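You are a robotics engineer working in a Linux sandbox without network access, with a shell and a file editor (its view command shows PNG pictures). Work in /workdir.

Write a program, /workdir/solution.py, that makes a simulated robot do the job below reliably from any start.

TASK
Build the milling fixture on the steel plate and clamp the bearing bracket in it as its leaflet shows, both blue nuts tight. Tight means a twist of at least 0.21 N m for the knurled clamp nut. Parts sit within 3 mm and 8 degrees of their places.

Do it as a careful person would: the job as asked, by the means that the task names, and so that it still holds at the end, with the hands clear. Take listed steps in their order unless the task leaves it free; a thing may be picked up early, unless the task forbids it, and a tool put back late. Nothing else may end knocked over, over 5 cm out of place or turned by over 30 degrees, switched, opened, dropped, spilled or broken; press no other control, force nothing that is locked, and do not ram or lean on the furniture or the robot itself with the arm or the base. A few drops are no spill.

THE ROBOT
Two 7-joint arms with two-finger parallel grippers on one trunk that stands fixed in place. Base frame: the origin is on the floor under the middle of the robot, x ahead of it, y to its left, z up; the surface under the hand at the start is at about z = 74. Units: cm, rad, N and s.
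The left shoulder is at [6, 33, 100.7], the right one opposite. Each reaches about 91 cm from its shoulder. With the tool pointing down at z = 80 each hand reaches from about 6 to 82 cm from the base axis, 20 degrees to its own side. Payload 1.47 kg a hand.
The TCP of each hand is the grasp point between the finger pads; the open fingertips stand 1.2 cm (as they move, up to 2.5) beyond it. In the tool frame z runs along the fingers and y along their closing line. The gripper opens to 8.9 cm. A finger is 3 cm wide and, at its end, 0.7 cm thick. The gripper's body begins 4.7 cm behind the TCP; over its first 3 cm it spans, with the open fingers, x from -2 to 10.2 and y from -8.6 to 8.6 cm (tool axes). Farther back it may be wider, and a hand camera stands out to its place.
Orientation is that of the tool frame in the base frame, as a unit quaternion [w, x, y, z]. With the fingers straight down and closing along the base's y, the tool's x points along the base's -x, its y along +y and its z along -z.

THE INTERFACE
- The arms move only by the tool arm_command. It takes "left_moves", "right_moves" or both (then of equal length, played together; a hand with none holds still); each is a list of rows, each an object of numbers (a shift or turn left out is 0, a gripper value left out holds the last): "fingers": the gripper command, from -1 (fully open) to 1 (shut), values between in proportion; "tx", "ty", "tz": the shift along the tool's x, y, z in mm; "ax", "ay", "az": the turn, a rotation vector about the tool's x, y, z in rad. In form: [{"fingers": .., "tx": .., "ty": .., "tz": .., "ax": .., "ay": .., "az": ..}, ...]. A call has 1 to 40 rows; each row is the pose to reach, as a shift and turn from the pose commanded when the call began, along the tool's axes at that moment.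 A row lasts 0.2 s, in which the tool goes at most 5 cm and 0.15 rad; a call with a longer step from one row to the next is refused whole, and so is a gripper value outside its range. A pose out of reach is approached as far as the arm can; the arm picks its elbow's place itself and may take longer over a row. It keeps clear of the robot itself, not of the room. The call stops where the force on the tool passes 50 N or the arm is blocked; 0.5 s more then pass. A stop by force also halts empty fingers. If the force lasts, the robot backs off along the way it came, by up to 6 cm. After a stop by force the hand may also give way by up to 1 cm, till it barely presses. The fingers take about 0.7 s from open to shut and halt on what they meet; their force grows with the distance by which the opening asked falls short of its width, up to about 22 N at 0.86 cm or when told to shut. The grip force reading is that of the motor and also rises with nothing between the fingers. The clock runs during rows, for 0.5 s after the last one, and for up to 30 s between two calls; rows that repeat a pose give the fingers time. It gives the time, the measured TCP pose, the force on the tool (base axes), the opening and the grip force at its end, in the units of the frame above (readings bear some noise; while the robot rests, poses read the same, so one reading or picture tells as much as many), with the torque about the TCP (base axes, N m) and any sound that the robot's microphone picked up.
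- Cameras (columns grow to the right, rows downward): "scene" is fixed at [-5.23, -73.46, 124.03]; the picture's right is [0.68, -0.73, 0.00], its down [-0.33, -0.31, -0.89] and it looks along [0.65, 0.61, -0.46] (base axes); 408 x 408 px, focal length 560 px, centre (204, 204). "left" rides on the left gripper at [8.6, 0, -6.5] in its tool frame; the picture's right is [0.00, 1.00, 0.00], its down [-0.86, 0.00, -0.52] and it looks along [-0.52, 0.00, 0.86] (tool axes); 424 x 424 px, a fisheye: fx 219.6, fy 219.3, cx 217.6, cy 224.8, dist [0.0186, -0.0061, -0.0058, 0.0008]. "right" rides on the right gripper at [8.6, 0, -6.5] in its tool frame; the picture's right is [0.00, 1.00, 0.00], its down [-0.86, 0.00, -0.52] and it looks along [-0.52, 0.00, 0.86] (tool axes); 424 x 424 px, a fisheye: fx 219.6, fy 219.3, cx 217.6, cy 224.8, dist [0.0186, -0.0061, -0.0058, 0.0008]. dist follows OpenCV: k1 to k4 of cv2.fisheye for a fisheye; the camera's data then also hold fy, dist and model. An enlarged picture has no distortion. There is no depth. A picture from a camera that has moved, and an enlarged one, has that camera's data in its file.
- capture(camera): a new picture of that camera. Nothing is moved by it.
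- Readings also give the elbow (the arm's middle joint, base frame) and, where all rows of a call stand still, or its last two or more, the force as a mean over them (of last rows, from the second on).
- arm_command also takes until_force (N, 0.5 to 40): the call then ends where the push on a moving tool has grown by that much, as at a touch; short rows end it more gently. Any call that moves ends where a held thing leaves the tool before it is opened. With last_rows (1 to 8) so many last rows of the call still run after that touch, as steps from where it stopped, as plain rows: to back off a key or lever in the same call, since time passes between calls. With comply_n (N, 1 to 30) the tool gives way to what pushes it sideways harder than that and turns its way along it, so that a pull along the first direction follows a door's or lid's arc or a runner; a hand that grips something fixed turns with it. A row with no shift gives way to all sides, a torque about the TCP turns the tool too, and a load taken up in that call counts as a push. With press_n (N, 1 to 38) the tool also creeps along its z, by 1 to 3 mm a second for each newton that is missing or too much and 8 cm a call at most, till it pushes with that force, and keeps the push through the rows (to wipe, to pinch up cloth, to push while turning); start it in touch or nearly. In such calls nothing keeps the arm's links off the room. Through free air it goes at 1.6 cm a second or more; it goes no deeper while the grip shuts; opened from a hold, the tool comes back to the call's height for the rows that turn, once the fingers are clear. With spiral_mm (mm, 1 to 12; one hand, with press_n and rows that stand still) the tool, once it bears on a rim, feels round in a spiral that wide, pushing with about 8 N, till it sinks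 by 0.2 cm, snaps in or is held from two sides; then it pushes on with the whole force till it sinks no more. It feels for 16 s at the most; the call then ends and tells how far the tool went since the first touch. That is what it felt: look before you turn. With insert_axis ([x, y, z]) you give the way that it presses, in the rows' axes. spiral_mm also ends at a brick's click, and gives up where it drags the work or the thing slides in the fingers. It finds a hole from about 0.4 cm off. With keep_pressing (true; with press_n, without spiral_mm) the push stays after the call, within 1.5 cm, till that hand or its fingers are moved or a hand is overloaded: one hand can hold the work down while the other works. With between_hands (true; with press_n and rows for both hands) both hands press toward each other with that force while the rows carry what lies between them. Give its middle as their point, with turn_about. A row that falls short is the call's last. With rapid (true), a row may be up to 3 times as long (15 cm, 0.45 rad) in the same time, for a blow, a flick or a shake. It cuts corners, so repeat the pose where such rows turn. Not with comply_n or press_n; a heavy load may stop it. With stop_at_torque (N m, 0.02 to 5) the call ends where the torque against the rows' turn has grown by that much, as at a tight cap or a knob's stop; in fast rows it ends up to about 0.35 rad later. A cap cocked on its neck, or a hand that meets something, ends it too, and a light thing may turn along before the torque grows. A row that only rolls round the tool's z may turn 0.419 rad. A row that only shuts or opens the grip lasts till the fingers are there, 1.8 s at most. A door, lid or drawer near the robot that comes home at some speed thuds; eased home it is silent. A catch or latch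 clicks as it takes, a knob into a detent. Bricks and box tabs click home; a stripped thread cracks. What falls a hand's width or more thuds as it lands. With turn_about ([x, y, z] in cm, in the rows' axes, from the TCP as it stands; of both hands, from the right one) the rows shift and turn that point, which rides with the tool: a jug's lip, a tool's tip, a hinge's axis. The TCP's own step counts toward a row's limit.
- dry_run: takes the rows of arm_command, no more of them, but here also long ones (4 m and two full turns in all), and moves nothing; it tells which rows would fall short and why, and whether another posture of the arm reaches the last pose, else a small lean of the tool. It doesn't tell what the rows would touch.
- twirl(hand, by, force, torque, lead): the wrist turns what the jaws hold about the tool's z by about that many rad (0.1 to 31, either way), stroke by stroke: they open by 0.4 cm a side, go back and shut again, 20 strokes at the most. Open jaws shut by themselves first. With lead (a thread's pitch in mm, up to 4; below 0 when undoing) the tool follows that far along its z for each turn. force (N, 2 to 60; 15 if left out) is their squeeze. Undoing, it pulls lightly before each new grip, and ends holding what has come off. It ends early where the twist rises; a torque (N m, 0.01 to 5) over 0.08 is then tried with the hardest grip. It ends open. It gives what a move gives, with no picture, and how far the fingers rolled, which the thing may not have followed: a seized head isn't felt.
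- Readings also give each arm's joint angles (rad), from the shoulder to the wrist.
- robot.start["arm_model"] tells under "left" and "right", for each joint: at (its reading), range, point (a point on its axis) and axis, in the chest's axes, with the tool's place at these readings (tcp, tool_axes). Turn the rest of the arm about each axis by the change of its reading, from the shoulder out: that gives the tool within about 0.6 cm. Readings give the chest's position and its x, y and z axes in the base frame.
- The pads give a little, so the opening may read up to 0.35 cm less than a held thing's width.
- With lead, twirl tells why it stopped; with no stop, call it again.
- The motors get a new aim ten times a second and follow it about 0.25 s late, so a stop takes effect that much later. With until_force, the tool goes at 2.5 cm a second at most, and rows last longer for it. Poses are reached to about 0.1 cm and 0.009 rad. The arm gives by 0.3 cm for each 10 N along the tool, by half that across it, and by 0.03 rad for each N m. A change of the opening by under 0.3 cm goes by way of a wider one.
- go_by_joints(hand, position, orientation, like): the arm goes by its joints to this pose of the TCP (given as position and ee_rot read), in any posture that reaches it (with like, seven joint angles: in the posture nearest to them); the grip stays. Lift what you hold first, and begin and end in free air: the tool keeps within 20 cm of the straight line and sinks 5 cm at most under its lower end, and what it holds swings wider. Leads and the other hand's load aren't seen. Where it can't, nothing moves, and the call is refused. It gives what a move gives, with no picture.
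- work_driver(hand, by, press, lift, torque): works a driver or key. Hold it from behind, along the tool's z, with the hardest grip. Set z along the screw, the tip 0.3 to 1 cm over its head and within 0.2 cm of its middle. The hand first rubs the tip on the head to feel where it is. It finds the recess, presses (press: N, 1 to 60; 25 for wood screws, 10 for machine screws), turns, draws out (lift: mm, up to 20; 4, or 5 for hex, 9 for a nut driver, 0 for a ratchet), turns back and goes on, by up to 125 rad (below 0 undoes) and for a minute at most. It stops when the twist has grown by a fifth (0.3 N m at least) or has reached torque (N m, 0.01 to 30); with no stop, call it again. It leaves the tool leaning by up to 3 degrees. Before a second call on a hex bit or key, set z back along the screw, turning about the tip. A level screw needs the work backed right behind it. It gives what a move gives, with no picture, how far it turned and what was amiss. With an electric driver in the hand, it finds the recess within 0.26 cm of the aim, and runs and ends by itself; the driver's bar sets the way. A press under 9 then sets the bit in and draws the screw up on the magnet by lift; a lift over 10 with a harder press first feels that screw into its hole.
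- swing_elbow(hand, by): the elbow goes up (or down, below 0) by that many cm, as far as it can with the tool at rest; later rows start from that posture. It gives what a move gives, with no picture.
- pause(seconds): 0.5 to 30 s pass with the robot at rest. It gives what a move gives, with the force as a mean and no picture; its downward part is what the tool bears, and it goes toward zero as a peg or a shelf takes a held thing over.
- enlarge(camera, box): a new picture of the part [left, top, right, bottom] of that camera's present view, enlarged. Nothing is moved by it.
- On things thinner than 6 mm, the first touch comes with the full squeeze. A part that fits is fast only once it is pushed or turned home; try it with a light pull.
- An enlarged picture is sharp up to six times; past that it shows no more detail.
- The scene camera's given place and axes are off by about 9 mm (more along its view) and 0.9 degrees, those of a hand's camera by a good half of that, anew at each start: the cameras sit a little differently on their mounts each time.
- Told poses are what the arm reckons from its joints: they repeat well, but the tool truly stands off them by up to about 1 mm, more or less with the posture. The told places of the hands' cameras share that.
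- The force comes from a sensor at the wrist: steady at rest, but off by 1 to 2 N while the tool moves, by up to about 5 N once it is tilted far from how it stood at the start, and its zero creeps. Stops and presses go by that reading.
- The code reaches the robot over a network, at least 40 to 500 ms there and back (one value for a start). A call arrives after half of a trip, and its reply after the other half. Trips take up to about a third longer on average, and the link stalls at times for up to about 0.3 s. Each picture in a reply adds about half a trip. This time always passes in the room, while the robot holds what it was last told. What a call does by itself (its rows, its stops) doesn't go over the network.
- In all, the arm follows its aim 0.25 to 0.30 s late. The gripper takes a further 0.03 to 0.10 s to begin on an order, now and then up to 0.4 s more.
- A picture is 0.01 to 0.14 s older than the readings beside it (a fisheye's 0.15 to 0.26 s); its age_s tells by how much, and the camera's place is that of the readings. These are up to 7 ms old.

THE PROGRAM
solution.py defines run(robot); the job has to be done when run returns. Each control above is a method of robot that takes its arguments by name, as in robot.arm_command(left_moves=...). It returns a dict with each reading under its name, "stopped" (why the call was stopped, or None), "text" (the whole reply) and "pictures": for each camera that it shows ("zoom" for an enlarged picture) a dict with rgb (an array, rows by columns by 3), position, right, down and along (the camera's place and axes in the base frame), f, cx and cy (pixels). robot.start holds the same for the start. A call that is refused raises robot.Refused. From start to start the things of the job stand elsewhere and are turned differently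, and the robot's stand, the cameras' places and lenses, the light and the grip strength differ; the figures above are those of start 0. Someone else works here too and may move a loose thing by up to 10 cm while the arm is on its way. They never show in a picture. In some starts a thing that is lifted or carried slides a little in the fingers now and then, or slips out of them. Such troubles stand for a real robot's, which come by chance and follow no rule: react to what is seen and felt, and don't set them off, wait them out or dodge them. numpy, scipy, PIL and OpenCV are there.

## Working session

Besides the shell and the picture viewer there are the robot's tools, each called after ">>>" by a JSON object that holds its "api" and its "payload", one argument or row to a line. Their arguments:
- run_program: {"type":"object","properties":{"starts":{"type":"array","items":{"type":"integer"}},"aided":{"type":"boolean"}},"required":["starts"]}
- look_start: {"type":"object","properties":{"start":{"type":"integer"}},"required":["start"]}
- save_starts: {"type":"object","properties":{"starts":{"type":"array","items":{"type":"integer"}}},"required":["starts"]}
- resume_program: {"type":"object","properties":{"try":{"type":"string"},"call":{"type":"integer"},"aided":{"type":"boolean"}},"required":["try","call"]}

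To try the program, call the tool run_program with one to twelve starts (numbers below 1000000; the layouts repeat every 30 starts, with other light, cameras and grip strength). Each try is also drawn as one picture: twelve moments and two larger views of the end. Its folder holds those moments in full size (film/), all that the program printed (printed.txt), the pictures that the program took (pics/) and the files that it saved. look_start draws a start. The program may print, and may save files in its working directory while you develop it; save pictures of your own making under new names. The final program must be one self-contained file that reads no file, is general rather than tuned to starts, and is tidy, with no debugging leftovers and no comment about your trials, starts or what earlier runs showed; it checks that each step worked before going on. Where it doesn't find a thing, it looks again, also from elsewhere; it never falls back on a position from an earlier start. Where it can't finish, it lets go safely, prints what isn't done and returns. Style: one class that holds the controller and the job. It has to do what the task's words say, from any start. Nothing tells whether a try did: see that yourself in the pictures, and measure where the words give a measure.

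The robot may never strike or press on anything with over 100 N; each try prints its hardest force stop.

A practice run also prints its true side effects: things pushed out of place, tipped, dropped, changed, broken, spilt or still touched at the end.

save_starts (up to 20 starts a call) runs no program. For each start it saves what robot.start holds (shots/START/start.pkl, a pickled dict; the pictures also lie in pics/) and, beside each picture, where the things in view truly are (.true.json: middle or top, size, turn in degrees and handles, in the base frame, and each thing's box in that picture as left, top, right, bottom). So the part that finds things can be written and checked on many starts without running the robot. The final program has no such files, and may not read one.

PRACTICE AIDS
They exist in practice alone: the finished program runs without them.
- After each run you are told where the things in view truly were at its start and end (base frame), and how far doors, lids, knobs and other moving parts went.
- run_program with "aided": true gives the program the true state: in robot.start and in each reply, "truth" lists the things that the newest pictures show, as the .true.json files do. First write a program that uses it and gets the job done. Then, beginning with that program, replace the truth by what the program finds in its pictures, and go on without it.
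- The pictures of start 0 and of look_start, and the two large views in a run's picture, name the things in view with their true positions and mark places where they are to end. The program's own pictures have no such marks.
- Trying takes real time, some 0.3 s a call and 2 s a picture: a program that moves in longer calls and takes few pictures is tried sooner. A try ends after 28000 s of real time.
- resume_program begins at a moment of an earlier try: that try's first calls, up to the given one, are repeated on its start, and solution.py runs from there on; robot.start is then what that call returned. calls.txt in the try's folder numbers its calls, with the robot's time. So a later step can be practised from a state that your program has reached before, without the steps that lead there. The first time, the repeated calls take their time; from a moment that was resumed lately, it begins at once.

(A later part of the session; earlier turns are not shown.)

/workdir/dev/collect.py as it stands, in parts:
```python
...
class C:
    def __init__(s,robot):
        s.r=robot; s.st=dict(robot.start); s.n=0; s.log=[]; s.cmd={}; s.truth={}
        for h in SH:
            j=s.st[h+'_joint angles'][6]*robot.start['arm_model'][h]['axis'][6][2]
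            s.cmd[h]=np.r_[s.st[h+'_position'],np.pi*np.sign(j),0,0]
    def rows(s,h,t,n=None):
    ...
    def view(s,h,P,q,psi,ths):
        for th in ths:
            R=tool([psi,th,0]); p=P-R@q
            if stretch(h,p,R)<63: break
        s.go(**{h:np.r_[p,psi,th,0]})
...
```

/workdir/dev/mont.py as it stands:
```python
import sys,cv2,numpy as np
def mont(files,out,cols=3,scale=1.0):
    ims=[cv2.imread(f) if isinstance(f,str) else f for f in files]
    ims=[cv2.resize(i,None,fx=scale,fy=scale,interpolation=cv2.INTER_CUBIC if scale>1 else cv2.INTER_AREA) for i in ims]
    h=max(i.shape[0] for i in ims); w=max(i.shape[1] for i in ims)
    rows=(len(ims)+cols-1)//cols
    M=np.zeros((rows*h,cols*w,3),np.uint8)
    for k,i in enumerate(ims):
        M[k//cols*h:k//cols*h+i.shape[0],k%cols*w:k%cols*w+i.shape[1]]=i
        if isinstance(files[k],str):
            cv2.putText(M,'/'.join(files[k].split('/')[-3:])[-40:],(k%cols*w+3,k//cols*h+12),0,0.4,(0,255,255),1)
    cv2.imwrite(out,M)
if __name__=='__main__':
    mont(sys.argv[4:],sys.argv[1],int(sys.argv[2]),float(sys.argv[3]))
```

View /workdir/runs/007_start56/film.png

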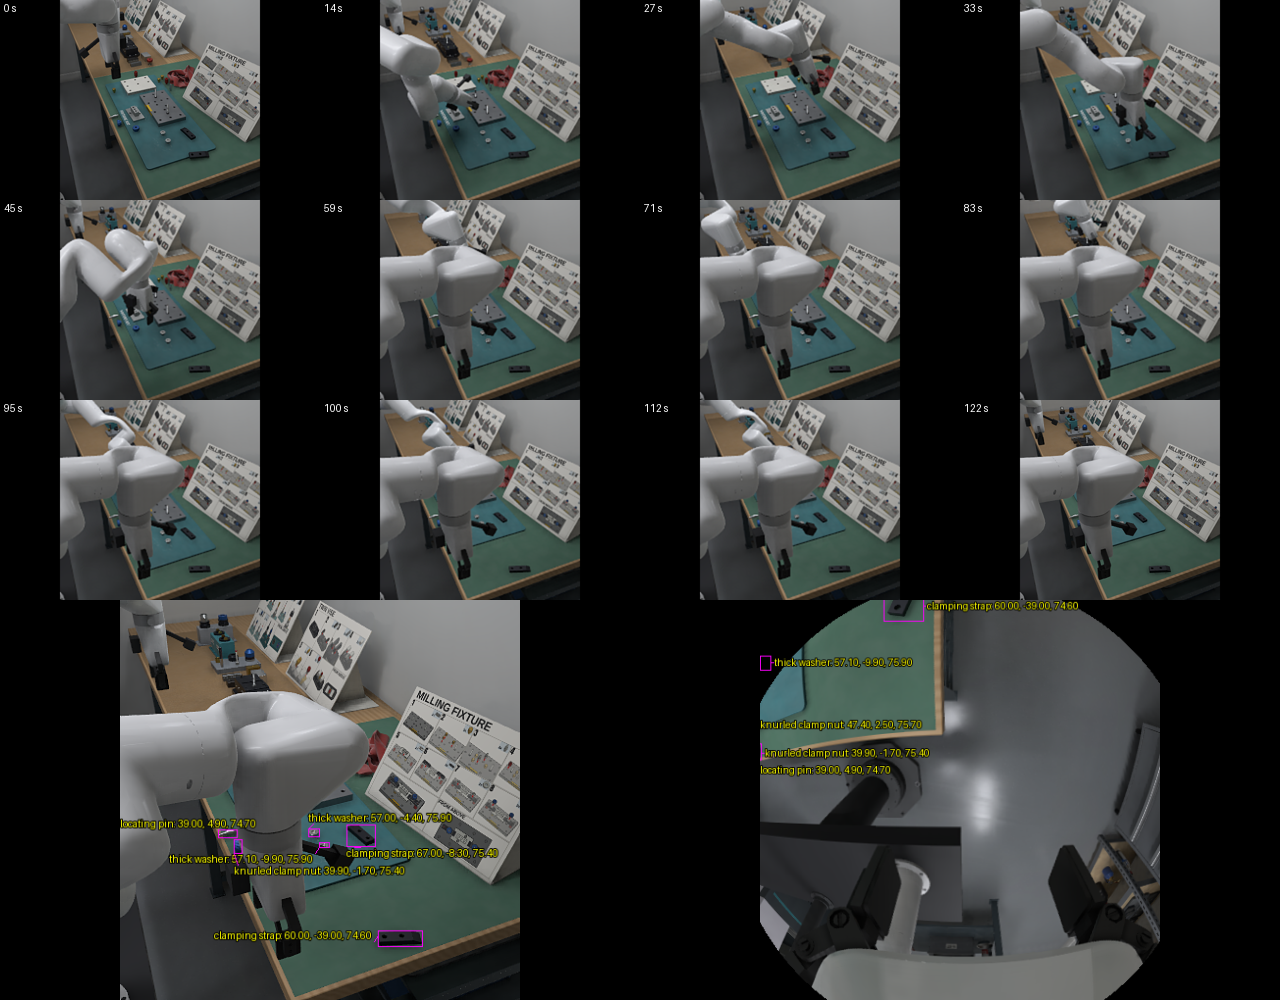

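```bash
cd /workdir
cat > dev/data.py <<'E'
import pickle,cv2,numpy as np,glob
from types import SimpleNamespace as NS
STARTS=[30,36,37,38,40,43,48,51,53,55,56,57]
def load(s):
    D=f'/workdir/runs/007_start{s}'; d=pickle.load(open(D+'/data.pkl','rb')); out=[]
    for k,l in enumerate(d['log']):
        if l[0]=='pic':
            _,h,tag,n,z,p,R,P=l; z=dict(z); z['file']=f'{D}/pics/{n:03d}_zoom.png'
            out.append(NS(hand=h,tag=tag,z=z,p=p,R=R,P=P,k=k))
    return out,d['truth'],d['P']
def rgb(e): return cv2.imread(e.z['file'])[:,:,::-1].copy()
E
python3 - <<'E'
import sys; sys.path.insert(0,'dev')
from data import *; from mont import mont
L=[]
for s in (40,55):
    ps,T,P=load(s)
    L+=[cv2.imread(e.z['file']) for e in ps if e.tag in('first','tile')]+[cv2.imread(e.z['file']) for e in ps if e.tag=='plate'][:4]
mont(L,'dev/m.png',6,0.7)
E
```

```text
[ WARN:0@0.015] global loadsave.cpp:275 findDecoder imread_('/workdir/runs/007_start40/pics/002_zoom.png'): can't open/read file: check file path/integrity
[ WARN:0@0.023] global loadsave.cpp:275 findDecoder imread_('/workdir/runs/007_start40/pics/014_zoom.png'): can't open/read file: check file path/integrity
[ WARN:0@0.023] global loadsave.cpp:275 findDecoder imread_('/workdir/runs/007_start40/pics/016_zoom.png'): can't open/read file: check file path/integrity
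[ WARN:0@0.023] global loadsave.cpp:275 findDecoder imread_('/workdir/runs/007_start40/pics/018_zoom.png'): can't open/read file: check file path/integrity
[ WARN:0@0.044] global loadsave.cpp:275 findDecoder imread_('/workdir/runs/007_start40/pics/076_zoom.png'): can't open/read file: check file path/integrity
[ WARN:0@0.044] global loadsave.cpp:275 findDecoder imread_('/workdir/runs/007_start40/pics/078_zoom.png'): can't open/read file: check file path/integrity
[ WARN:0@0.052] global loadsave.cpp:275 findDecoder imread_('/workdir/runs/007_start40/pics/004_zoom.png'): can't open/read file: check file path/integrity
[ WARN:0@0.052] global loadsave.cpp:275 findDecoder imread_('/workdir/runs/007_start40/pics/006_zoom.png'): can't open/read file: check file path/integrity
[ WARN:0@0.052] global loadsave.cpp:275 findDecoder imread_('/workdir/runs/007_start40/pics/008_zoom.png'): can't open/read file: check file path/integrity
[ WARN:0@0.059] global loadsave.cpp:275 findDecoder imread_('/workdir/runs/007_start40/pics/066_zoom.png'): can't open/read file: check file path/integrity
[ WARN:0@0.059] global loadsave.cpp:275 findDecoder imread_('/workdir/runs/007_start40/pics/068_zoom.png'): can't open/read file: check file path/integrity
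[ WARN:0@0.059] global loadsave.cpp:275 findDecoder imread_('/workdir/runs/007_start40/pics/070_zoom.png'): can't open/read file: check file path/integrity
[ WARN:0@0.066] global loadsave.cpp:275 findDecoder imread_('/workdir/runs/007_start55/pics/002_zoom.png'): can't open/read file: check file path/integrity
[ WARN:0@0.066] global loadsave.cpp:275 findDecoder imread_('/workdir/runs/007_start55/pics/012_zoom.png'): can't open/read file: check file path/integrity
[ WARN:0@0.066] global loadsave.cpp:275 findDecoder imread_('/workdir/runs/007_start55/pics/014_zoom.png'): can't open/read file: check file path/integrity
[ WARN:0@0.066] global loadsave.cpp:275 findDecoder imread_('/workdir/runs/007_start55/pics/016_zoom.png'): can't open/read file: check file path/integrity
[ WARN:0@0.080] global loadsave.cpp:275 findDecoder imread_('/workdir/runs/007_start55/pics/022_zoom.png'): can't open/read file: check file path/integrity
[ WARN:0@0.080] global loadsave.cpp:275 findDecoder imread_('/workdir/runs/007_start55/pics/074_zoom.png'): can't open/read file: check file path/integrity
[ WARN:0@0.088] global loadsave.cpp:275 findDecoder imread_('/workdir/runs/007_start55/pics/078_zoom.png'): can't open/read file: check file path/integrity
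[ WARN:0@0.088] global loadsave.cpp:275 findDecoder imread_('/workdir/runs/007_start55/pics/080_zoom.png'): can't open/read file: check file path/integrity
[ WARN:0@0.088] global loadsave.cpp:275 findDecoder imread_('/workdir/runs/007_start55/pics/004_zoom.png'): can't open/read file: check file path/integrity
[ WARN:0@0.088] global loadsave.cpp:275 findDecoder imread_('/workdir/runs/007_start55/pics/006_zoom.png'): can't open/read file: check file path/integrity
[ WARN:0@0.111] global loadsave.cpp:275 findDecoder imread_('/workdir/runs/007_start55/pics/068_zoom.png'): can't open/read file: check file path/integrity
[ WARN:0@0.111] global loadsave.cpp:275 findDecoder imread_('/workdir/runs/007_start55/pics/070_zoom.png'): can't open/read file: check file path/integrity
[ WARN:0@0.111] global loadsave.cpp:275 findDecoder imread_('/workdir/runs/007_start55/pics/072_zoom.png'): can't open/read file: check file path/integrity
Traceback (most recent call last):
  File "<stdin>", line 7, in <module>
  File "/workdir/dev/mont.py", line 4, in mont
    ims=[cv2.resize(i,None,fx=scale,fy=scale,interpolation=cv2.INTER_CUBIC if scale>1 else cv2.INTER_AREA) for i in ims]
         ~~~~~~~~~~^^^^^^^^^^^^^^^^^^^^^^^^^^^^^^^^^^^^^^^^^^^^^^^^^^^^^^^^^^^^^^^^^^^^^^^^^^^^^^^^^^^^^^^
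cv2.error: OpenCV(4.12.0) /io/opencv/modules/imgproc/src/resize.cpp:4208: error: (-215:Assertion failed) !ssize.empty() in function 'resize'
```

View /workdir/dev/m.png

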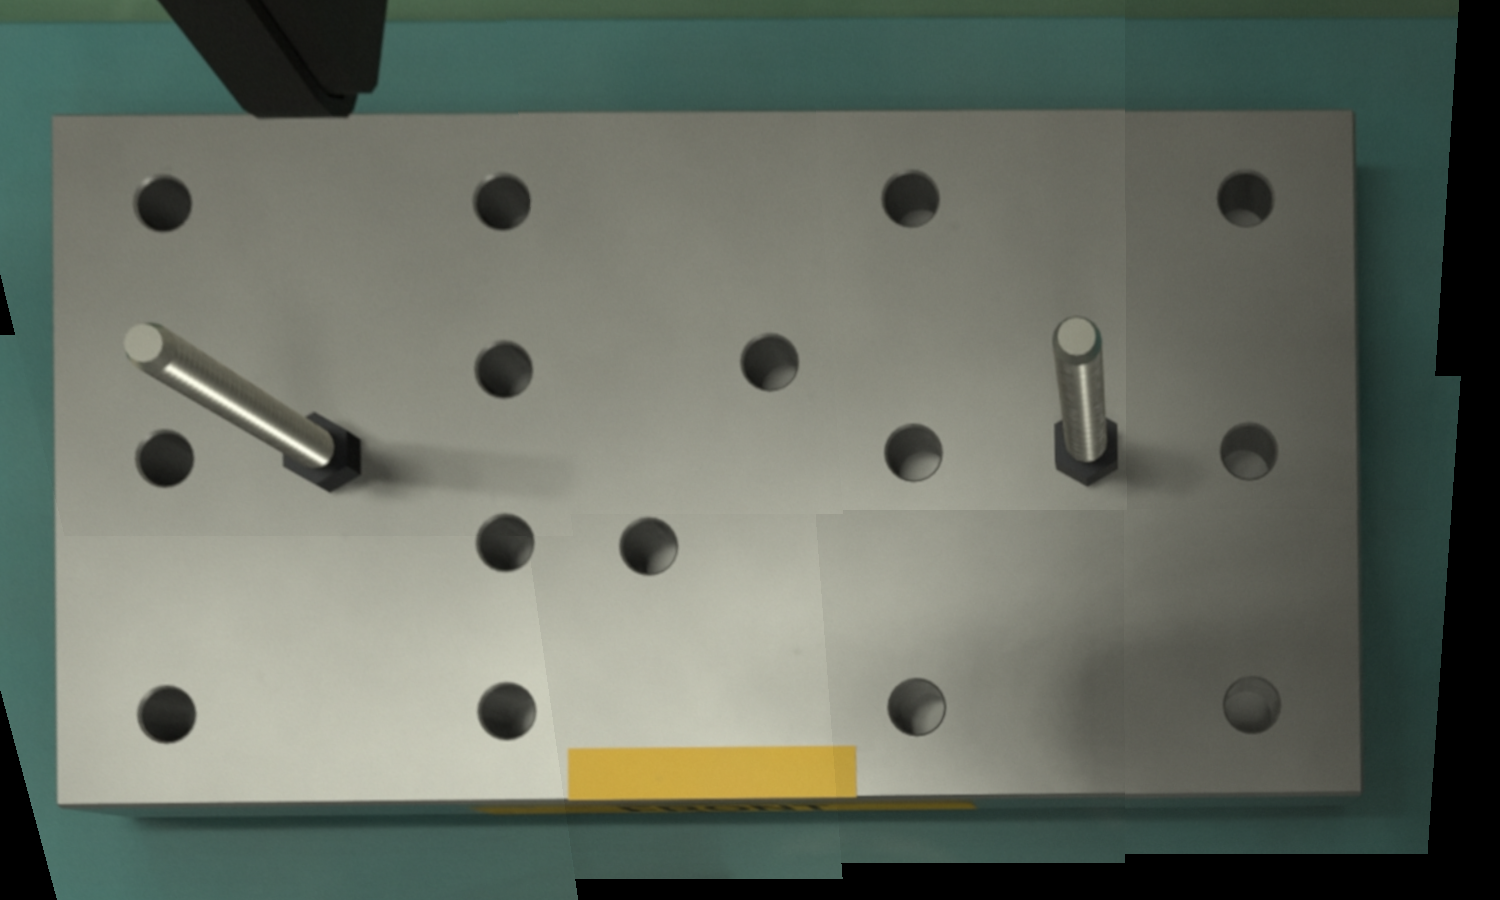

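```bash
cd /workdir; ls runs/007_start40/pics/*.png | xargs -n1 basename | tr '\n' ' '; ls runs/007_start40/pics | wc -l; df -h . | tail -1; du -sh runs
```

```text
000_left.png 000_right.png 000_scene.png 003_zoom.png 005_zoom.png 007_zoom.png 010_zoom.png 012_zoom.png 015_zoom.png 017_zoom.png 020_zoom.png 022_zoom.png 024_zoom.png 027_zoom.png 030_zoom.png 032_zoom.png 034_zoom.png 037_zoom.png 039_zoom.png 041_zoom.png 044_zoom.png 046_zoom.png 048_zoom.png 051_zoom.png 053_zoom.png 055_zoom.png 058_zoom.png 060_zoom.png 062_zoom.png 065_zoom.png 067_zoom.png 069_zoom.png 072_zoom.png 074_zoom.png 080_zoom.png 082_zoom.png 084_zoom.png 087_zoom.png 090_zoom.png 092_zoom.png 094_zoom.png 097_zoom.png 099_zoom.png 101_zoom.png 104_zoom.png 106_zoom.png 108_zoom.png 111_zoom.png 113_zoom.png 115_zoom.png 100
/dev/vda        252G  1.7G   80G   3% /
263M	runs
```

```bash
cd /workdir; python3 - <<'E'
s=open('dev/data.py').read()
s=s.replace("out=[]\n","out=[]; files=sorted(glob.glob(D+'/pics/*_zoom.png'))\n").replace("f'{D}/pics/{n:03d}_zoom.png'","files[len(out)]")
open('dev/data.py','w').write(s)
E
python3 - <<'E'
import sys; sys.path.insert(0,'dev')
from data import *; from mont import mont
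L=[]
for s in (40,55):
    ps,T,P=load(s)
    L+=[cv2.imread(e.z['file']) for e in ps if e.tag in('first','tile')]+[cv2.imread(e.z['file']) for e in ps if e.tag=='plate'][:4]
mont(L,'dev/m.png',6,0.7)
E
head -12 runs/007_start40/calls.txt
```

```text
1 6.1 s arm_command
2 6.3 s enlarge
3 8.3 s arm_command
4 8.5 s enlarge
5 10.7 s arm_command
6 10.9 s enlarge
7 13.8 s arm_command
8 14.0 s enlarge
9 17.5 s arm_command
10 17.8 s enlarge
11 20.6 s arm_command
12 20.8 s enlarge
```

View /workdir/dev/m.png

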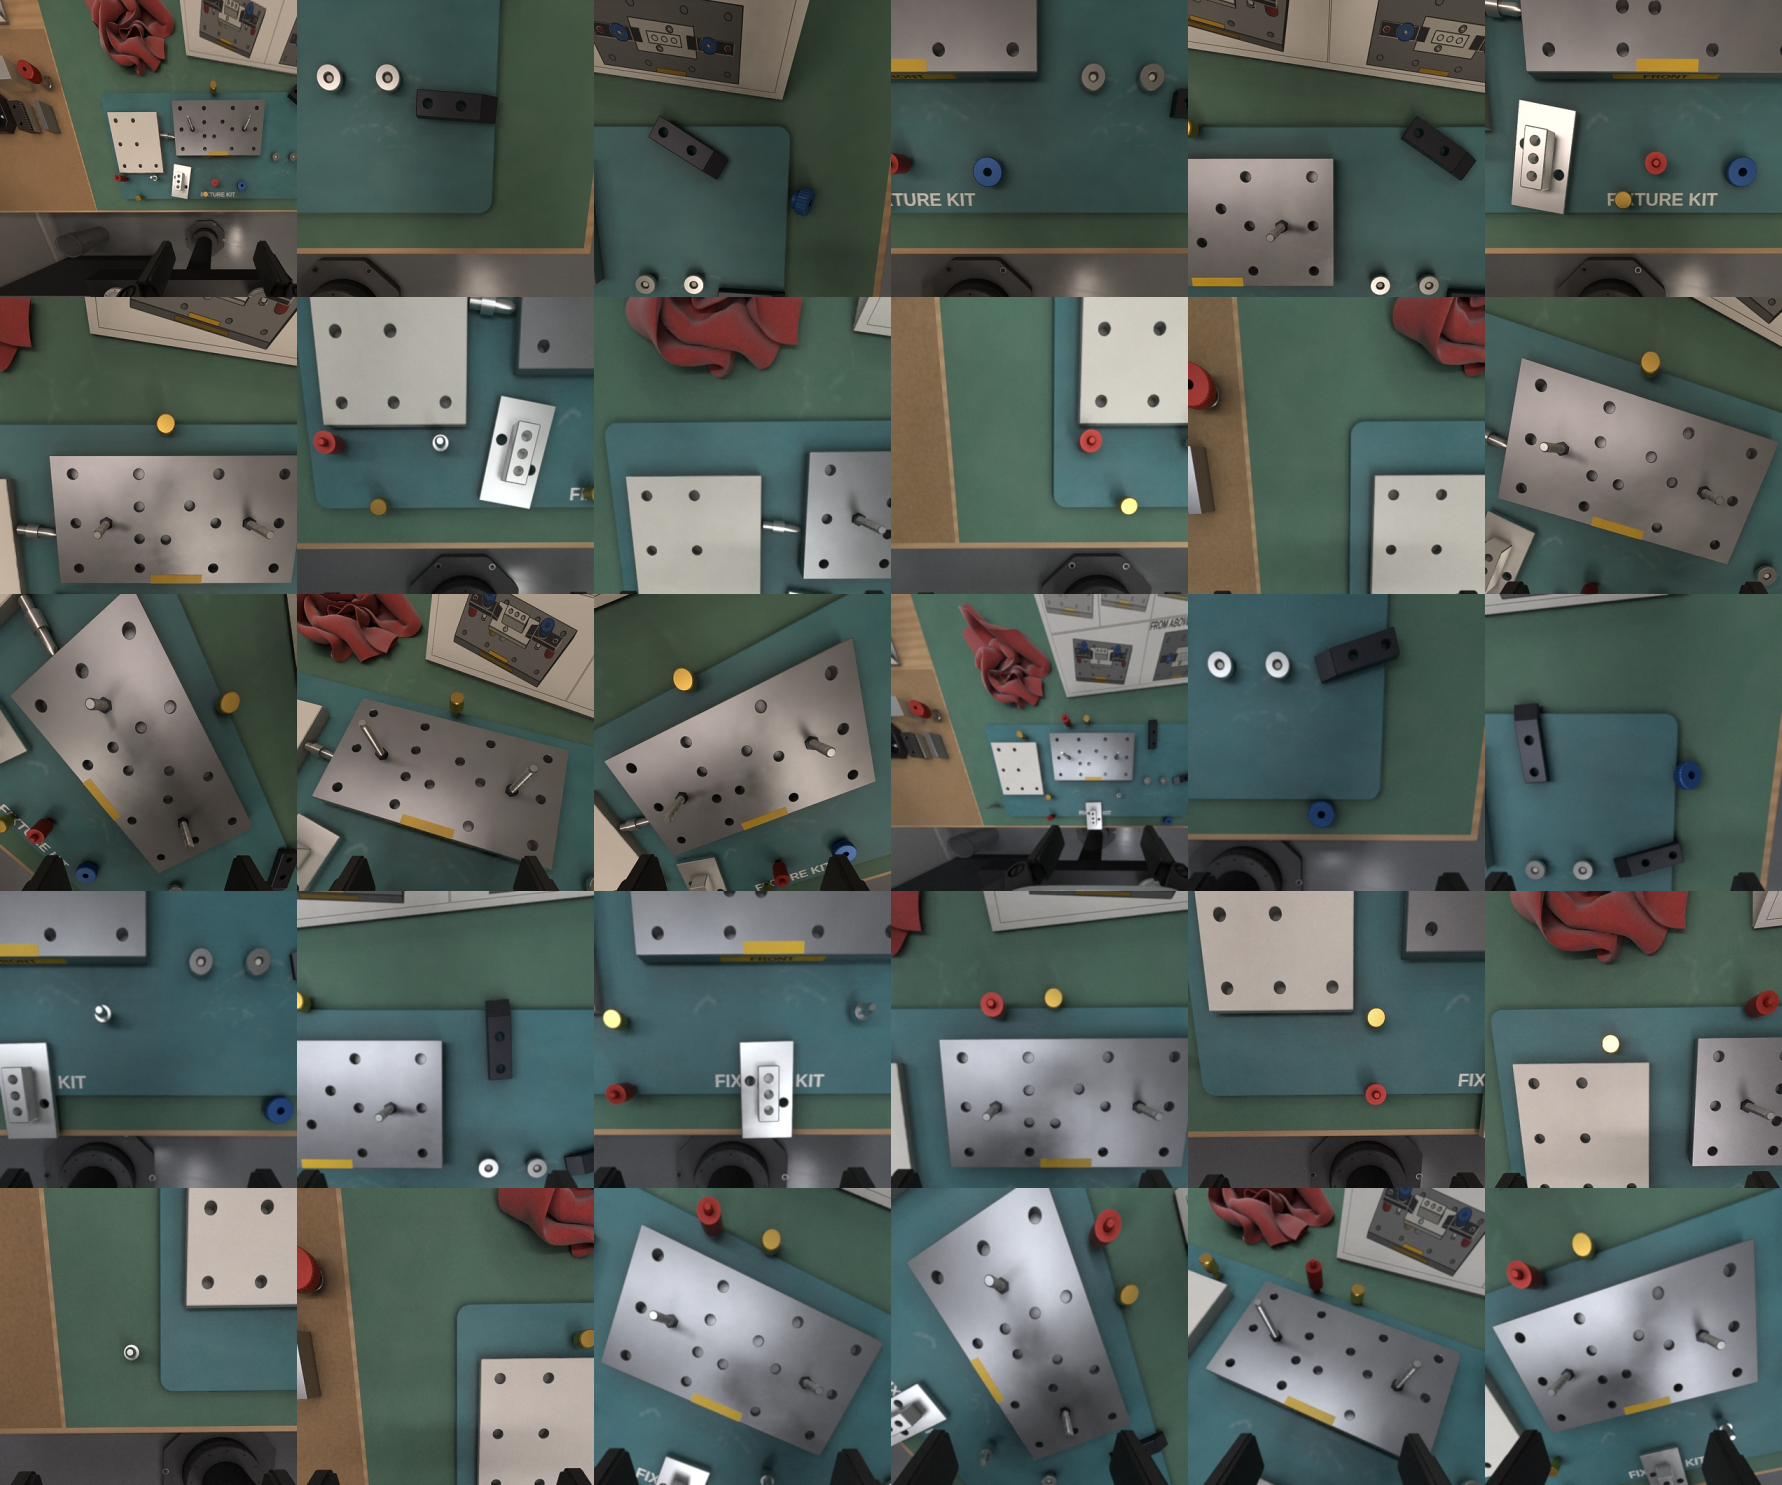

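```bash
cd /workdir; cat > dev/v0.py <<'E'
from types import SimpleNamespace as Record
import cv2
import numpy as np
from scipy.spatial.transform import Rotation
cv2.setNumThreads(1)

def turn(vector):
    return cv2.Rodrigues(np.asarray(vector, float))[0]

def frame(origin=(0, 0, 0), axes=np.eye(3)):
    pose = np.eye(4)
    pose[:3, :3], pose[:3, 3] = axes, origin
    return pose

def apply(pose, points):
    return np.asarray(points, float) @ pose[:3, :3].T + pose[:3, 3]

def invert(pose):
    return frame(-pose[:3, 3] @ pose[:3, :3], pose[:3, :3].T)

def nudge(step):
    return frame(step[:3], turn(step[3:]))

def ring(centre, radius, spacing):
    angle = np.linspace(0, 2 * np.pi, max(8, int(2 * np.pi * radius / spacing)), endpoint=False)
    cos, sin, zero = np.cos(angle), np.sin(angle), 0 * angle
    return np.c_[centre + radius * np.c_[cos, sin, zero], -sin, cos, zero]

def line(start, end, spacing):
    start, way = np.asarray(start, float), np.subtract(end, start)
    length = np.linalg.norm(way)
    count = max(1, round(length / spacing))
    share = (np.arange(count)[:, None] + 0.5) / count
    return np.c_[start + share * way, np.tile(way / length, (count, 1))]

def turned(profile, bore=0.0, spacing=0.12):
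    """profile: (radius, height) upward"""
    profile = np.array(profile, float)
    edges = [ring((0, 0, z), r, spacing) for r, z in profile]
    if bore:
        edges += [ring((0, 0, z), bore, spacing) for z in profile[[0, -1], 1]]
    flanks = []
    for (r0, z0), (r1, z1) in zip(profile, profile[1:]):
        if z1 - z0 > 0.2:
            flanks.append(line((r0, 0, z0), (r1, 0, z1), spacing))
    def inside(p):
        r = np.hypot(p[..., 0], p[..., 1])
        return (r < np.interp(p[..., 2], profile[:, 1], profile[:, 0], 0, 0)) & (r > bore - 1e-9)
    return Record(edges=np.vstack(edges), flanks=np.vstack(flanks), inside=inside, depth=np.ptp(profile[:,1])+0.5)

def blocks(prisms, holes, spacing=0.2):
    """prisms: (outline in x,z ; half width y); holes (x,y,r,z0,z1)"""
    edges = []
    for outline, half in prisms:
        for (x0, z0), (x1, z1) in zip(outline, outline[1:] + outline[:1]):
            edges += [line((x0, y, z0), (x1, y, z1), spacing) for y in (-half, half)]
            edges.append(line((x0, -half, z0), (x0, half, z0), spacing))
    edges += [ring((x, y, z), r, 0.6*spacing) for x, y, r, *levels in holes for z in levels]
    def inside(p):
        solid = np.zeros(p.shape[:-1], bool)
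        for outline, half in prisms:
            within = np.abs(p[..., 1]) < half
            for (x0, z0), (x1, z1) in zip(outline, outline[1:] + outline[:1]):
                within &= (x1 - x0) * (p[..., 2] - z0) > (z1 - z0) * (p[..., 0] - x0)
            solid |= within
        return solid
    return Record(edges=np.vstack(edges), flanks=None, inside=inside, depth=5.0)

def box(x, z0, z1):
    return [(-x, z0), (x, z0), (x, z1), (-x, z1)]

def seen_edges(shape, eye):
    edges = shape.edges
    if shape.flanks is not None:
        r, z, dr, dz = shape.flanks[:, [0, 2, 3, 5]].T
        cos = (r + (eye[2] - z) * dr / dz) / max(np.hypot(*eye[:2]), 1e-6)
        keep = np.abs(cos) < 1
        r, z, dr, dz, cos = r[keep], z[keep], dr[keep], dz[keep], cos[keep]
        for side in (-1, 1):
            angle = np.arctan2(eye[1], eye[0]) + side * np.arccos(cos)
            c, s = np.cos(angle), np.sin(angle)
            edges = np.vstack([edges, np.c_[(r+.003) * c, (r+.003) * s, z, dr * c, dr * s, dz]])
    ray = eye - edges[:, :3]
    ray /= np.linalg.norm(ray, axis=1)[:, None]
    steps = 0.05 + shape.depth * np.linspace(0, 1, 16) ** 2
    hidden = shape.inside(edges[:, None, :3] + ray[:, None] * steps[:, None]).any(1)
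    return edges[~hidden]

def make_view(picture):
    rgb = picture["rgb"]
    smooth = cv2.GaussianBlur(rgb.astype(np.float32), (0, 0), 1.1)
    gx, gy = (cv2.Sobel(smooth, -1, *order, scale=1 / 8) for order in ((1, 0), (0, 1)))
    xx, yy, xy = ((a * b).sum(2) for a, b in ((gx, gx), (gy, gy), (gx, gy)))
    noise = np.percentile((xx + yy)[::3, ::3], 35) + 0.03
    axes = np.array([picture["right"], picture["down"], picture["along"]]).T
    u, _, vt = np.linalg.svd(axes)
    told = frame(picture["position"], u @ vt)
    return Record(rgb=rgb, told=told, pose=told, f=picture["f"], centre=np.array([picture["cx"], picture["cy"]]) - 0.5,
                  grain=np.dstack([xx - yy, 2 * xy]) / np.float32(noise))

def to_pixels(view, points, pose=None):
    pose = view.pose if pose is None else pose
    local = (points - pose[:3, 3]) @ pose[:3, :3]
    return view.centre + view.f * local[..., :2] / np.maximum(local[..., 2:], 0.1)

def outline(view, shape, pose, hides=None):
    edges = seen_edges(shape, apply(invert(pose), view.pose[:3, 3]))
    points = apply(pose, edges[:, :3])
    pixels = to_pixels(view, points)
    along = to_pixels(view, apply(pose, edges[:, :3] + 0.01 * edges[:, 3:])) - pixels
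    length = np.linalg.norm(along, axis=1) + 1e-9
    keep = (pixels > 4).all(1) & (pixels < np.array(view.rgb.shape[1::-1]) - 5).all(1)
    keep &= length > 0.3 * np.median(length)
    if hides:
        keep &= ~hides(view, points)
    normals = along[:, ::-1] * [-1, 1] / length[:, None]
    return edges[keep, :3], pixels[keep], normals[keep]

def match(view, shape, pose, reach, hides=None):
    """reach in cm"""
    points, pixels, normals = outline(view, shape, pose, hides)
    scale = view.f / np.linalg.norm(pose[:3, 3] - view.pose[:3, 3])
    if not len(points):
        return Record(view=view, points=points, found=pixels, normals=normals, weight=np.zeros(0), offset=np.zeros(0), scale=scale)
    span = max(2.5, reach * scale)
    steps = np.arange(-int(span) - 1, int(span) + 2)
    spots = (pixels[:, None] + steps[:, None] * normals[:, None]).astype(np.float32)
    grain = cv2.remap(view.grain, spots, None, cv2.INTER_LINEAR)
    nx, ny = normals.T[..., None]
    edge = np.sqrt(np.maximum(grain[..., 0] * (nx * nx - ny * ny) + grain[..., 1] * 2 * nx * ny, 0))
    low, mid, high = edge[:, :-2], edge[:, 1:-1], edge[:, 2:]
    clear = mid ** 2 / (mid ** 2 + 16) * ((mid > low) & (mid >= high))
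    best = np.argmax(clear * mid ** 0.25 * np.exp(-(steps[1:-1] / span) ** 2), 1)[:, None]
    low, mid, high, clear = (np.take_along_axis(a, best, 1)[:, 0] for a in (low, mid, high, clear))
    offset = steps[1:-1][best[:, 0]] + np.clip(0.5 * (high - low) / np.maximum(2 * mid - low - high, 1e-6), -0.5, 0.5)
    return Record(view=view, points=points, found=pixels + offset[:, None] * normals, normals=normals, weight=clear, offset=offset, scale=scale)

def misfit(m, pose, camera=None):
    return ((to_pixels(m.view, apply(pose, m.points), camera) - m.found) * m.normals).sum(1) / m.scale

def solve(residuals, start, weight, tolerance, spread, rounds=3):
    """Robust least squares with prior spread about zero."""
    x = np.array(start, float)
    r = residuals(x)
    slope = np.array([(residuals(x + d) - r) / 1e-4 for d in 1e-4 * np.eye(len(x))]).T
    step = np.zeros(len(x))
    prior = np.diag(1 / np.square(spread))
    for _ in range(rounds):
        w = weight / (1 + ((r + slope @ step) / tolerance) ** 2) ** 2 / (2*tolerance) ** 2
        step = -np.linalg.solve(slope.T @ (w[:, None] * slope) + prior, slope.T @ (w * r) + prior @ x)
    return x + step

def fit(views, shape, pose, spread, reaches=(0.3, 0.2, 0.1, 0.05), hides=None, about=(0,0,0)):
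    pivot = apply(pose, about)
    def moved(x):
        return frame(pivot + x[:3], turn(x[3:])) @ frame(-pivot) @ pose
    x = np.zeros(6)
    for reach in reaches:
        found = [match(v, shape, moved(x), reach, hides) for v in views]
        tolerance = max(reach / 2, 1.2 / found[0].scale)
        x = solve(lambda x: np.concatenate([misfit(m, moved(x)) for m in found]), x,
                  np.concatenate([m.weight for m in found]), tolerance, spread)
    return moved(x)

def support(views, shape, pose, hides=None):
    found = [match(v, shape, pose, 0.05, hides) for v in views]
    return [m.weight * np.exp(-0.5*(m.offset / max(1.2, 0.025 * m.scale)) ** 2) for m in found]

def draw(view, shape, pose, im=None, k=1, col=(0,255,255), hides=None):
    im = cv2.resize(view.rgb[:, :, ::-1],None,fx=k,fy=k,interpolation=cv2.INTER_CUBIC) if im is None else im
    for u in outline(view, shape, pose, hides)[1]:
        u=(u+.5)*k-.5
        cv2.circle(im, (int(round(u[0])), int(round(u[1]))), 0 if k==1 else 1, col, -1)
    return im
E
cat > dev/t_cal.py <<'E'
import sys; sys.path.insert(0,'/workdir/dev')
from v0 import *; import data,time,pickle
np.set_printoptions(precision=3,suppress=True,linewidth=200)
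# plate frame: x = u (to the right), y = v (away), z up, origin on top
def plate(q=(4.0,1.7,4.0,1.2,1.8,10.6,10.6,5.0,4.0,0.57,12.8,6.8)):
    H=[(-q[0],q[1]),(-q[0],-q[1]),(q[2],0),(q[3],q[4]),(-q[3],-q[4]),(q[5],0),(-q[5],0)]+[(a*u,b*q[7]) for u in (q[6],q[8]) for a in(-1,1) for b in(-1,1)]
    s=blocks([(box(q[10],-1.6,0),q[11])],[(x,y,q[9],0) for x,y in H],0.35); s.edges=s.edges[s.edges[:,2]>-1e-6]; return s
def calib(views,PL,pose):
    x=np.zeros(10)
    def st(x): return pose@frame(x[6:9],turn([0,0,x[9]])), nudge(x[:6])
    for reach in (1.0,0.8,.5,.3,.15,.08,.05):
        P,M=st(x)
        for v in views: v.pose=v.told@M
        found=[match(v,PL,P,reach) for v in views]
        def res(x):
            P,M=st(x); return np.concatenate([misfit(m,P,m.view.told@M) for m in found])
        x=solve(res,x,np.concatenate([m.weight for m in found])*0.05,max(reach/2,.08),[.5]*3+[.012]*3+[2,2,.05,.1])
    P,M=st(x)
    for v in views: v.pose=v.told@M
    return P,M,x
if __name__=='__main__':
    PL=plate(); out={}
    for s in data.STARTS:
        ps,T,P=data.load(s); pose=frame(P,turn([0,0,-np.pi/2]))
        for h in ('right','left'):
            t=time.time()
            views=[make_view(dict(e.z,rgb=data.rgb(e))) for e in ps if e.tag=='plate' and e.hand==h]
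            Q,M,x=calib(views,PL,pose); out[s,h]=(Q,M)
            per=[fit([v],PL,Q,[1,1,1,.02,.02,.05],(.15,.08,.05)) for v in views]
            print(s,h,x,'sup',np.array([support([v],PL,p)[0].mean() for v,p in zip(views,per)]),'dev',np.array([np.linalg.norm((p-Q)[:3,3]) for p in per]),'%.1f'%(time.time()-t))
    pickle.dump(out,open('/workdir/dev/cal.pkl','wb'))
E
python3 dev/t_cal.py
```

```text
30 right [ 0.447 -0.201  0.273  0.009  0.007  0.    -0.    -0.101  0.015  0.002] sup [0.9   0.848 0.807 0.863] dev [0.029 0.214 0.113 0.071] 0.3
30 left [-0.112 -0.354  0.779  0.001  0.001  0.001  0.068 -0.256  0.016 -0.006] sup [0.915 0.864 0.791 0.864] dev [0.157 0.231 0.254 0.28 ] 0.2
36 right [-0.258  0.17   0.701 -0.004 -0.008 -0.002 -0.041  0.077  0.009  0.005] sup [0.913 0.883 0.852 0.9  ] dev [0.03  0.052 0.233 0.032] 0.2
36 left [ 0.166 -0.048  0.636 -0.003  0.002  0.002 -0.046  0.012  0.008 -0.002] sup [0.937 0.913 0.202 0.912] dev [0.19  0.056 0.135 0.045] 0.2
37 right [ 0.22  -0.065  0.388  0.002  0.003  0.001  0.171  0.409  0.006  0.007] sup [0.376 0.416 0.221 0.321] dev [0.239 0.368 0.116 0.053] 0.2
37 left [-0.246 -0.182  0.278  0.002 -0.002 -0.    -0.099  0.066  0.004  0.006] sup [0.938 0.922 0.861 0.911] dev [0.045 0.013 0.34  0.024] 0.2
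38 right [-0.074 -0.089 -0.126 -0.003 -0.    -0.001 -0.187  0.081  0.009  0.006] sup [0.912 0.874 0.865 0.895] dev [0.032 0.027 0.216 0.051] 0.2
38 left [-0.195 -0.117  0.351  0.001 -0.001 -0.    -0.164  0.026 -0.     0.004] sup [0.327 0.268 0.231 0.25 ] dev [0.291 0.126 0.2   0.048] 0.2
40 right [ 0.02  -0.56   0.248  0.001  0.002  0.    -0.035  0.025  0.014  0.001] sup [0.936 0.912 0.917 0.924] dev [0.055 0.067 0.252 0.052] 0.2
40 left [-0.297 -0.065 -0.001  0.002 -0.005 -0.001 -0.103  0.139  0.005  0.006] sup [0.937 0.916 0.863 0.889] dev [0.088 0.015 0.133 0.046] 0.2
43 right [-0.107  0.074  0.468 -0.008 -0.001 -0.001  0.081  0.013  0.013  0.004] sup [0.913 0.875 0.838 0.883] dev [0.043 0.032 0.252 0.046] 0.2
43 left [-0.014  0.331  0.078 -0.006  0.003  0.001 -0.102  0.077  0.009 -0.002] sup [0.93  0.886 0.813 0.889] dev [0.044 0.037 0.305 0.047] 0.2
48 right [-0.247  0.064  0.25  -0.006 -0.001 -0.002 -0.011  0.028  0.017  0.011] sup [0.911 0.871 0.86  0.882] dev [0.057 0.05  0.191 0.056] 0.2
48 left [-0.444 -0.095 -0.595  0.002 -0.004 -0.001  0.159 -0.02  -0.002  0.006] sup [0.921 0.889 0.302 0.898] dev [0.063 0.033 0.246 0.065] 0.2
51 right [ 0.215 -0.195  0.679 -0.003  0.001  0.001  0.032  0.01   0.007  0.001] sup [0.914 0.888 0.856 0.9  ] dev [0.115 0.027 0.254 0.029] 0.2
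51 left [ 0.244 -0.142 -0.476  0.002  0.006  0.002 -0.007  0.092  0.002 -0.007] sup [0.918 0.873 0.802 0.891] dev [0.069 0.063 0.174 0.019] 0.2
53 right [ 0.019  0.113 -0.321 -0.003  0.002  0.     0.083  0.047  0.008  0.004] sup [0.937 0.918 0.885 0.918] dev [0.04  0.032 0.19  0.071] 0.2
53 left [ 0.307 -0.226  0.229  0.003  0.001  0.001 -0.241  0.185  0.005  0.006] sup [0.447 0.197 0.848 0.881] dev [0.177 0.077 0.36  0.315] 0.2
55 right [ 0.278  0.417 -0.065 -0.005  0.002 -0.001  0.076 -0.121  0.01   0.006] sup [0.922 0.868 0.825 0.884] dev [0.061 0.044 0.115 0.013] 0.1
55 left [-0.114  0.136  0.149 -0.009 -0.001  0.    -0.036  0.157  0.008  0.01 ] sup [0.929 0.907 0.859 0.909] dev [0.062 0.037 0.308 0.057] 0.1
56 right [-0.349  0.138  0.288 -0.004 -0.002  0.001  0.139  0.131  0.002  0.   ] sup [0.931 0.891 0.302 0.908] dev [0.269 0.295 0.192 0.036] 0.1
56 left [-0.012 -0.069 -0.078 -0.007  0.     0.001  0.01  -0.009  0.007 -0.003] sup [0.927 0.89  0.815 0.882] dev [0.103 0.045 0.304 0.052] 0.1
57 right [-0.486  0.142 -0.383  0.003 -0.005 -0.002  0.054 -0.096  0.005  0.   ] sup [0.931 0.906 0.857 0.923] dev [0.026 0.006 0.161 0.012] 0.1
57 left [ 0.008 -0.28   0.729 -0.003  0.001  0.001 -0.117  0.055  0.014 -0.   ] sup [0.922 0.879 0.813 0.882] dev [0.098 0.041 0.296 0.049] 0.1
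```

```bash
cd /workdir; cat > dev/t_cal2.py <<'E'
import sys; sys.path.insert(0,'/workdir/dev')
from t_cal import *
def calib(views,PL,pose,zs=.03):
    found=[]
    for v in views:
        p=fit([v],PL,pose,[2,2,2,.03,.03,.1],(1.2,1.0,.8,.5,.3,.15,.08,.05)); found.append(match(v,PL,p,.05)); found[-1].fit=p
        found[-1].weight*=np.abs(found[-1].offset)<1.5
    x=np.zeros(10)
    def st(x): return pose@frame(x[6:9],turn([0,0,x[9]])), nudge(x[:6])
    def res(x):
        P,M=st(x); return np.concatenate([misfit(m,P,m.view.told@M) for m in found])
    w=np.concatenate([m.weight for m in found])
    for tol in (3,.5,.2,.2):
        x=solve(res,x,w*tol**2*10,tol,[.5]*3+[.012]*3+[2,2,zs,.1])
    P,M=st(x)
    return P,M,x,found,np.sqrt((w*res(x)**2).sum()/w.sum())
if __name__=='__main__':
    PL=plate(); A=[]; out={}; allf=[]
    for s in data.STARTS:
        ps,T,P=data.load(s); pose=frame(P,turn([0,0,-np.pi/2]))
        for h in ('right','left'):
            views=[make_view(dict(e.z,rgb=data.rgb(e))) for e in ps if e.tag=='plate' and e.hand==h]
            Q,M,x,found,rms=calib(views,PL,pose,1)
            print(s,h,x,np.array([m.weight.mean() for m in found]),'%.3f'%rms); A.append(x); allf+=found
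    print(np.median(A,0),np.std(A,0))
    # per-hole offsets
    acc={}
    for m in allf:
        if m.weight.mean()<.75: continue
        v=m.view; ray=np.c_[(m.found-v.centre)/v.f,np.ones(len(m.found))]; C=invert(m.fit)@v.pose; ray=ray@C[:3,:3].T
        X=C[:3,3]-ray*(C[2,3]/ray[:,2:])
        for c in [(-4,1.7),(-4,-1.7),(4,0),(1.2,1.8),(-1.2,-1.8),(10.6,0),(-10.6,0),(10.6,5),(-10.6,-5),(4,5),(-4,-5),(10.6,-5),(-10.6,5)]:
            k=(np.linalg.norm(m.points[:,:2]-c,axis=1)<.7)&(m.weight>.5)
            if k.sum()>13:
                d=X[k,:2]-c; a=np.linalg.lstsq(np.c_[d/np.linalg.norm(d,axis=1)[:,None],np.ones(k.sum())],np.linalg.norm(d,axis=1),rcond=None)[0]; acc.setdefault(c,[]).append(a)
        for ax,val in((0,12.8),(0,-12.8),(1,6.8),(1,-6.8)):
            k=(np.abs(m.points[:,ax]-val)<.01)&(m.weight>.5)
            if k.sum()>10: acc.setdefault(('e',ax,val),[]).append([np.median(X[k,ax])])
    for c,a in acc.items(): print(c,np.median(a,0),np.std(a,0))
E
python3 dev/t_cal2.py
```

```text
30 right [ 0.479 -0.278 -0.004  0.008  0.01  -0.002  0.092  0.054  0.279  0.004] [0.95  0.911 0.887 0.94 ] 0.045
30 left [-0.355 -0.33   0.466  0.001  0.007  0.001  0.029 -0.161  0.528 -0.003] [0.968 0.933 0.88  0.948] 0.044
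36 right [-0.202  0.244  0.278 -0.005 -0.011 -0.002 -0.041  0.066  0.484  0.003] [0.965 0.936 0.912 0.949] 0.039
36 left [ 0.125  0.058  0.161 -0.009  0.003  0.003 -0.049  0.02   0.581 -0.003] [0.99  0.978 0.941 0.98 ] 0.044
37 right [-0.226  0.201  0.985  0.001  0.001 -0.     0.054  0.008  0.398  0.006] [0.974 0.939 0.926 0.968] 0.041
37 left [-0.294 -0.057 -0.32   0.001 -0.001  0.004 -0.088  0.066  0.643  0.002] [0.987 0.972 0.944 0.96 ] 0.051
38 right [-0.069  0.058 -0.431 -0.002 -0.002  0.001 -0.189  0.059  0.368  0.004] [0.962 0.928 0.931 0.966] 0.038
38 left [ 0.356 -0.35   1.008 -0.    -0.003  0.003  0.084 -0.007  0.471 -0.001] [0.98  0.965 0.949 0.972] 0.042
40 right [ 0.043 -0.384 -0.149  0.002  0.001  0.001 -0.025  0.015  0.446 -0.   ] [0.986 0.967 0.965 0.986] 0.037
40 left [-0.342 -0.106 -0.242 -0.    -0.004  0.003 -0.092  0.145  0.25   0.001] [0.984 0.971 0.938 0.935] 0.050
43 right [-0.09   0.259  0.126 -0.006 -0.003 -0.001  0.081 -0.007  0.422  0.003] [0.963 0.933 0.908 0.954] 0.036
43 left [-0.099  0.495 -0.235 -0.005  0.005  0.006 -0.091  0.063  0.366 -0.007] [0.982 0.958 0.915 0.967] 0.067
48 right [-0.191  0.186 -0.04  -0.005 -0.004 -0.    -0.02   0.023  0.328  0.009] [0.962 0.921 0.928 0.951] 0.041
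48 left [-0.375  0.265 -1.035  0.008 -0.006 -0.001  0.131 -0.037  0.501  0.005] [0.966 0.947 0.881 0.958] 0.044
51 right [ 0.146 -0.231  0.17  -0.005  0.003  0.005  0.045  0.023  0.534 -0.004] [0.967 0.943 0.933 0.958] 0.090
51 left [ 0.192 -0.114 -0.786  0.001  0.008  0.005  0.014  0.092  0.315 -0.01 ] [0.965 0.928 0.875 0.941] 0.044
53 right [-0.022  0.262 -0.594 -0.001  0.003  0.001  0.081  0.015  0.323  0.003] [0.984 0.969 0.948 0.986] 0.039
53 left [ 0.63  -0.3    0.05   0.001  0.006  0.004 -0.09  -0.053  0.439  0.004] [0.981 0.354 0.95  0.966] 0.207
55 right [ 0.37   0.437 -0.159 -0.004 -0.    -0.003  0.082 -0.1    0.121  0.006] [0.971 0.931 0.911 0.962] 0.051
55 left [-0.136  0.348 -0.278 -0.007 -0.002  0.006 -0.043  0.143  0.481  0.004] [0.981 0.966 0.919 0.97 ] 0.048
56 right [-0.58   0.327 -0.149 -0.003 -0.003  0.004 -0.047  0.22   0.515 -0.005] [0.982 0.949 0.94  0.977] 0.049
56 left [-0.036  0.059 -0.503 -0.009  0.001 -0.001 -0.005 -0.01   0.509 -0.002] [0.977 0.961 0.898 0.956] 0.047
57 right [-0.471  0.224 -0.639  0.004 -0.006 -0.003  0.046 -0.099  0.281  0.002] [0.98  0.957 0.94  0.974] 0.038
57 left [-0.003 -0.11   0.324 -0.003  0.001  0.002 -0.124  0.053  0.502 -0.   ] [0.974 0.948 0.894 0.954] 0.039
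[-0.079  0.059 -0.149 -0.002  0.     0.001 -0.012  0.021  0.442  0.002] [0.296 0.262 0.481 0.005 0.005 0.003 0.08  0.081 0.118 0.005]
(-4, 1.7) [0.005 0.006 0.57 ] [0.017 0.013 0.029]
(-4, -1.7) [-0.003  0.003  0.558] [0.014 0.012 0.022]
(4, 0) [0.009 0.01  0.565] [0.012 0.012 0.028]
(1.2, 1.8) [0.007 0.014 0.579] [0.007 0.018 0.03 ]
(-1.2, -1.8) [0.008 0.006 0.556] [0.014 0.012 0.023]
(10.6, 0) [0.037 0.002 0.536] [0.011 0.01  0.023]
(-10.6, 0) [-0.049  0.007  0.538] [0.012 0.013 0.019]
(10.6, 5) [0.032 0.023 0.531] [0.012 0.009 0.026]
(-10.6, -5) [-0.048 -0.013  0.524] [0.011 0.012 0.021]
(4, 5) [0.009 0.014 0.57 ] [0.007 0.011 0.03 ]
(-4, -5) [-0.014 -0.015  0.545] [0.017 0.015 0.024]
(10.6, -5) [ 0.045 -0.026  0.524] [0.014 0.011 0.021]
(-10.6, 5) [-0.05   0.034  0.535] [0.01  0.014 0.023]
('e', 0, 12.8) [12.8] [0.006]
('e', 0, -12.8) [-12.803] [0.005]
('e', 1, 6.8) [6.784] [0.008]
('e', 1, -6.8) [-6.784] [0.009]
```

```bash
cd /workdir; cat > dev/t_shape.py <<'E'
import sys; sys.path.insert(0,'/workdir/dev')
from t_cal2 import *
from mont import mont
PL=plate((4.0,1.7,4.0,1.2,1.8,10.65,10.65,5.0,4.0,0.555,12.8,6.79))
out={}
for s in data.STARTS:
    ps,T,P=data.load(s); pose=frame(P+[0,0,.4],turn([0,0,-np.pi/2]))
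    for h in ('right','left'):
        views=[make_view(dict(e.z,rgb=data.rgb(e))) for e in ps if e.tag=='plate' and e.hand==h]
        Q,M,x,found,rms=calib(views,PL,pose,.02); out[s,h]=(Q,M)
        if rms>.06: print(s,h,x,np.array([m.weight.mean() for m in found]),'%.3f'%rms)
pickle.dump(out,open('/workdir/dev/cal.pkl','wb'))
E
python3 dev/t_shape.py; cat > dev/t_par.py <<'E'
import sys; sys.path.insert(0,'/workdir/dev')
from v0 import *; import data,pickle
from mont import mont
np.set_printoptions(precision=3,suppress=True,linewidth=200)
CAL=pickle.load(open('/workdir/dev/cal.pkl','rb'))
def pairs(kind=None):
    for s in data.STARTS:
        ps,T,P=data.load(s); ps=[e for e in ps if isinstance(e.tag,dict)]
        for a,b in zip(ps[::2],ps[1::2]):
            if kind and a.tag['name'].split()[-1]!=kind: continue
            if b.k>{37:74,56:74,57:58}.get(s,999): continue
            vs=[make_view(dict(e.z,rgb=data.rgb(e))) for e in (a,b)]
            for v in vs: v.pose=v.told@CAL[s,a.hand][1]
            yield s,a.tag,vs,P
if __name__=='__main__':
    L=[]
    for k in ('pad','pin','post','nut','washer','strap','bracket'):
        n=0;m=0
        for s,t,vs,P in pairs(k):
            if t['tilt']>5 and n<2: n+=1; L.append(vs[0].rgb[:,:,::-1].copy())
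            elif t['tilt']<5 and m<(1 if k!='bracket' else 3): m+=1; L.append(vs[m%2].rgb[:,:,::-1].copy())
    mont(L,'/workdir/dev/m.png',5,0.9)
E
python3 dev/t_par.py
```

```text
37 left [-0.26  -0.003 -0.09   0.005 -0.002  0.003 -0.084  0.068  0.006  0.002] [0.987 0.975 0.943 0.959] 0.064
43 left [-0.117  0.491 -0.272 -0.005  0.005  0.006 -0.097  0.07  -0.001 -0.007] [0.982 0.974 0.909 0.972] 0.064
51 right [ 0.127 -0.213  0.303 -0.004  0.003  0.006  0.045  0.019  0.001 -0.004] [0.971 0.955 0.932 0.968] 0.085
53 left [ 0.564 -0.323  0.069  0.002  0.008  0.002 -0.065 -0.013  0.003  0.006] [0.987 0.977 0.408 0.974] 0.129
55 right [ 0.405  0.428 -0.415 -0.007 -0.002  0.     0.098 -0.086 -0.012  0.003] [0.973 0.928 0.904 0.972] 0.071
```

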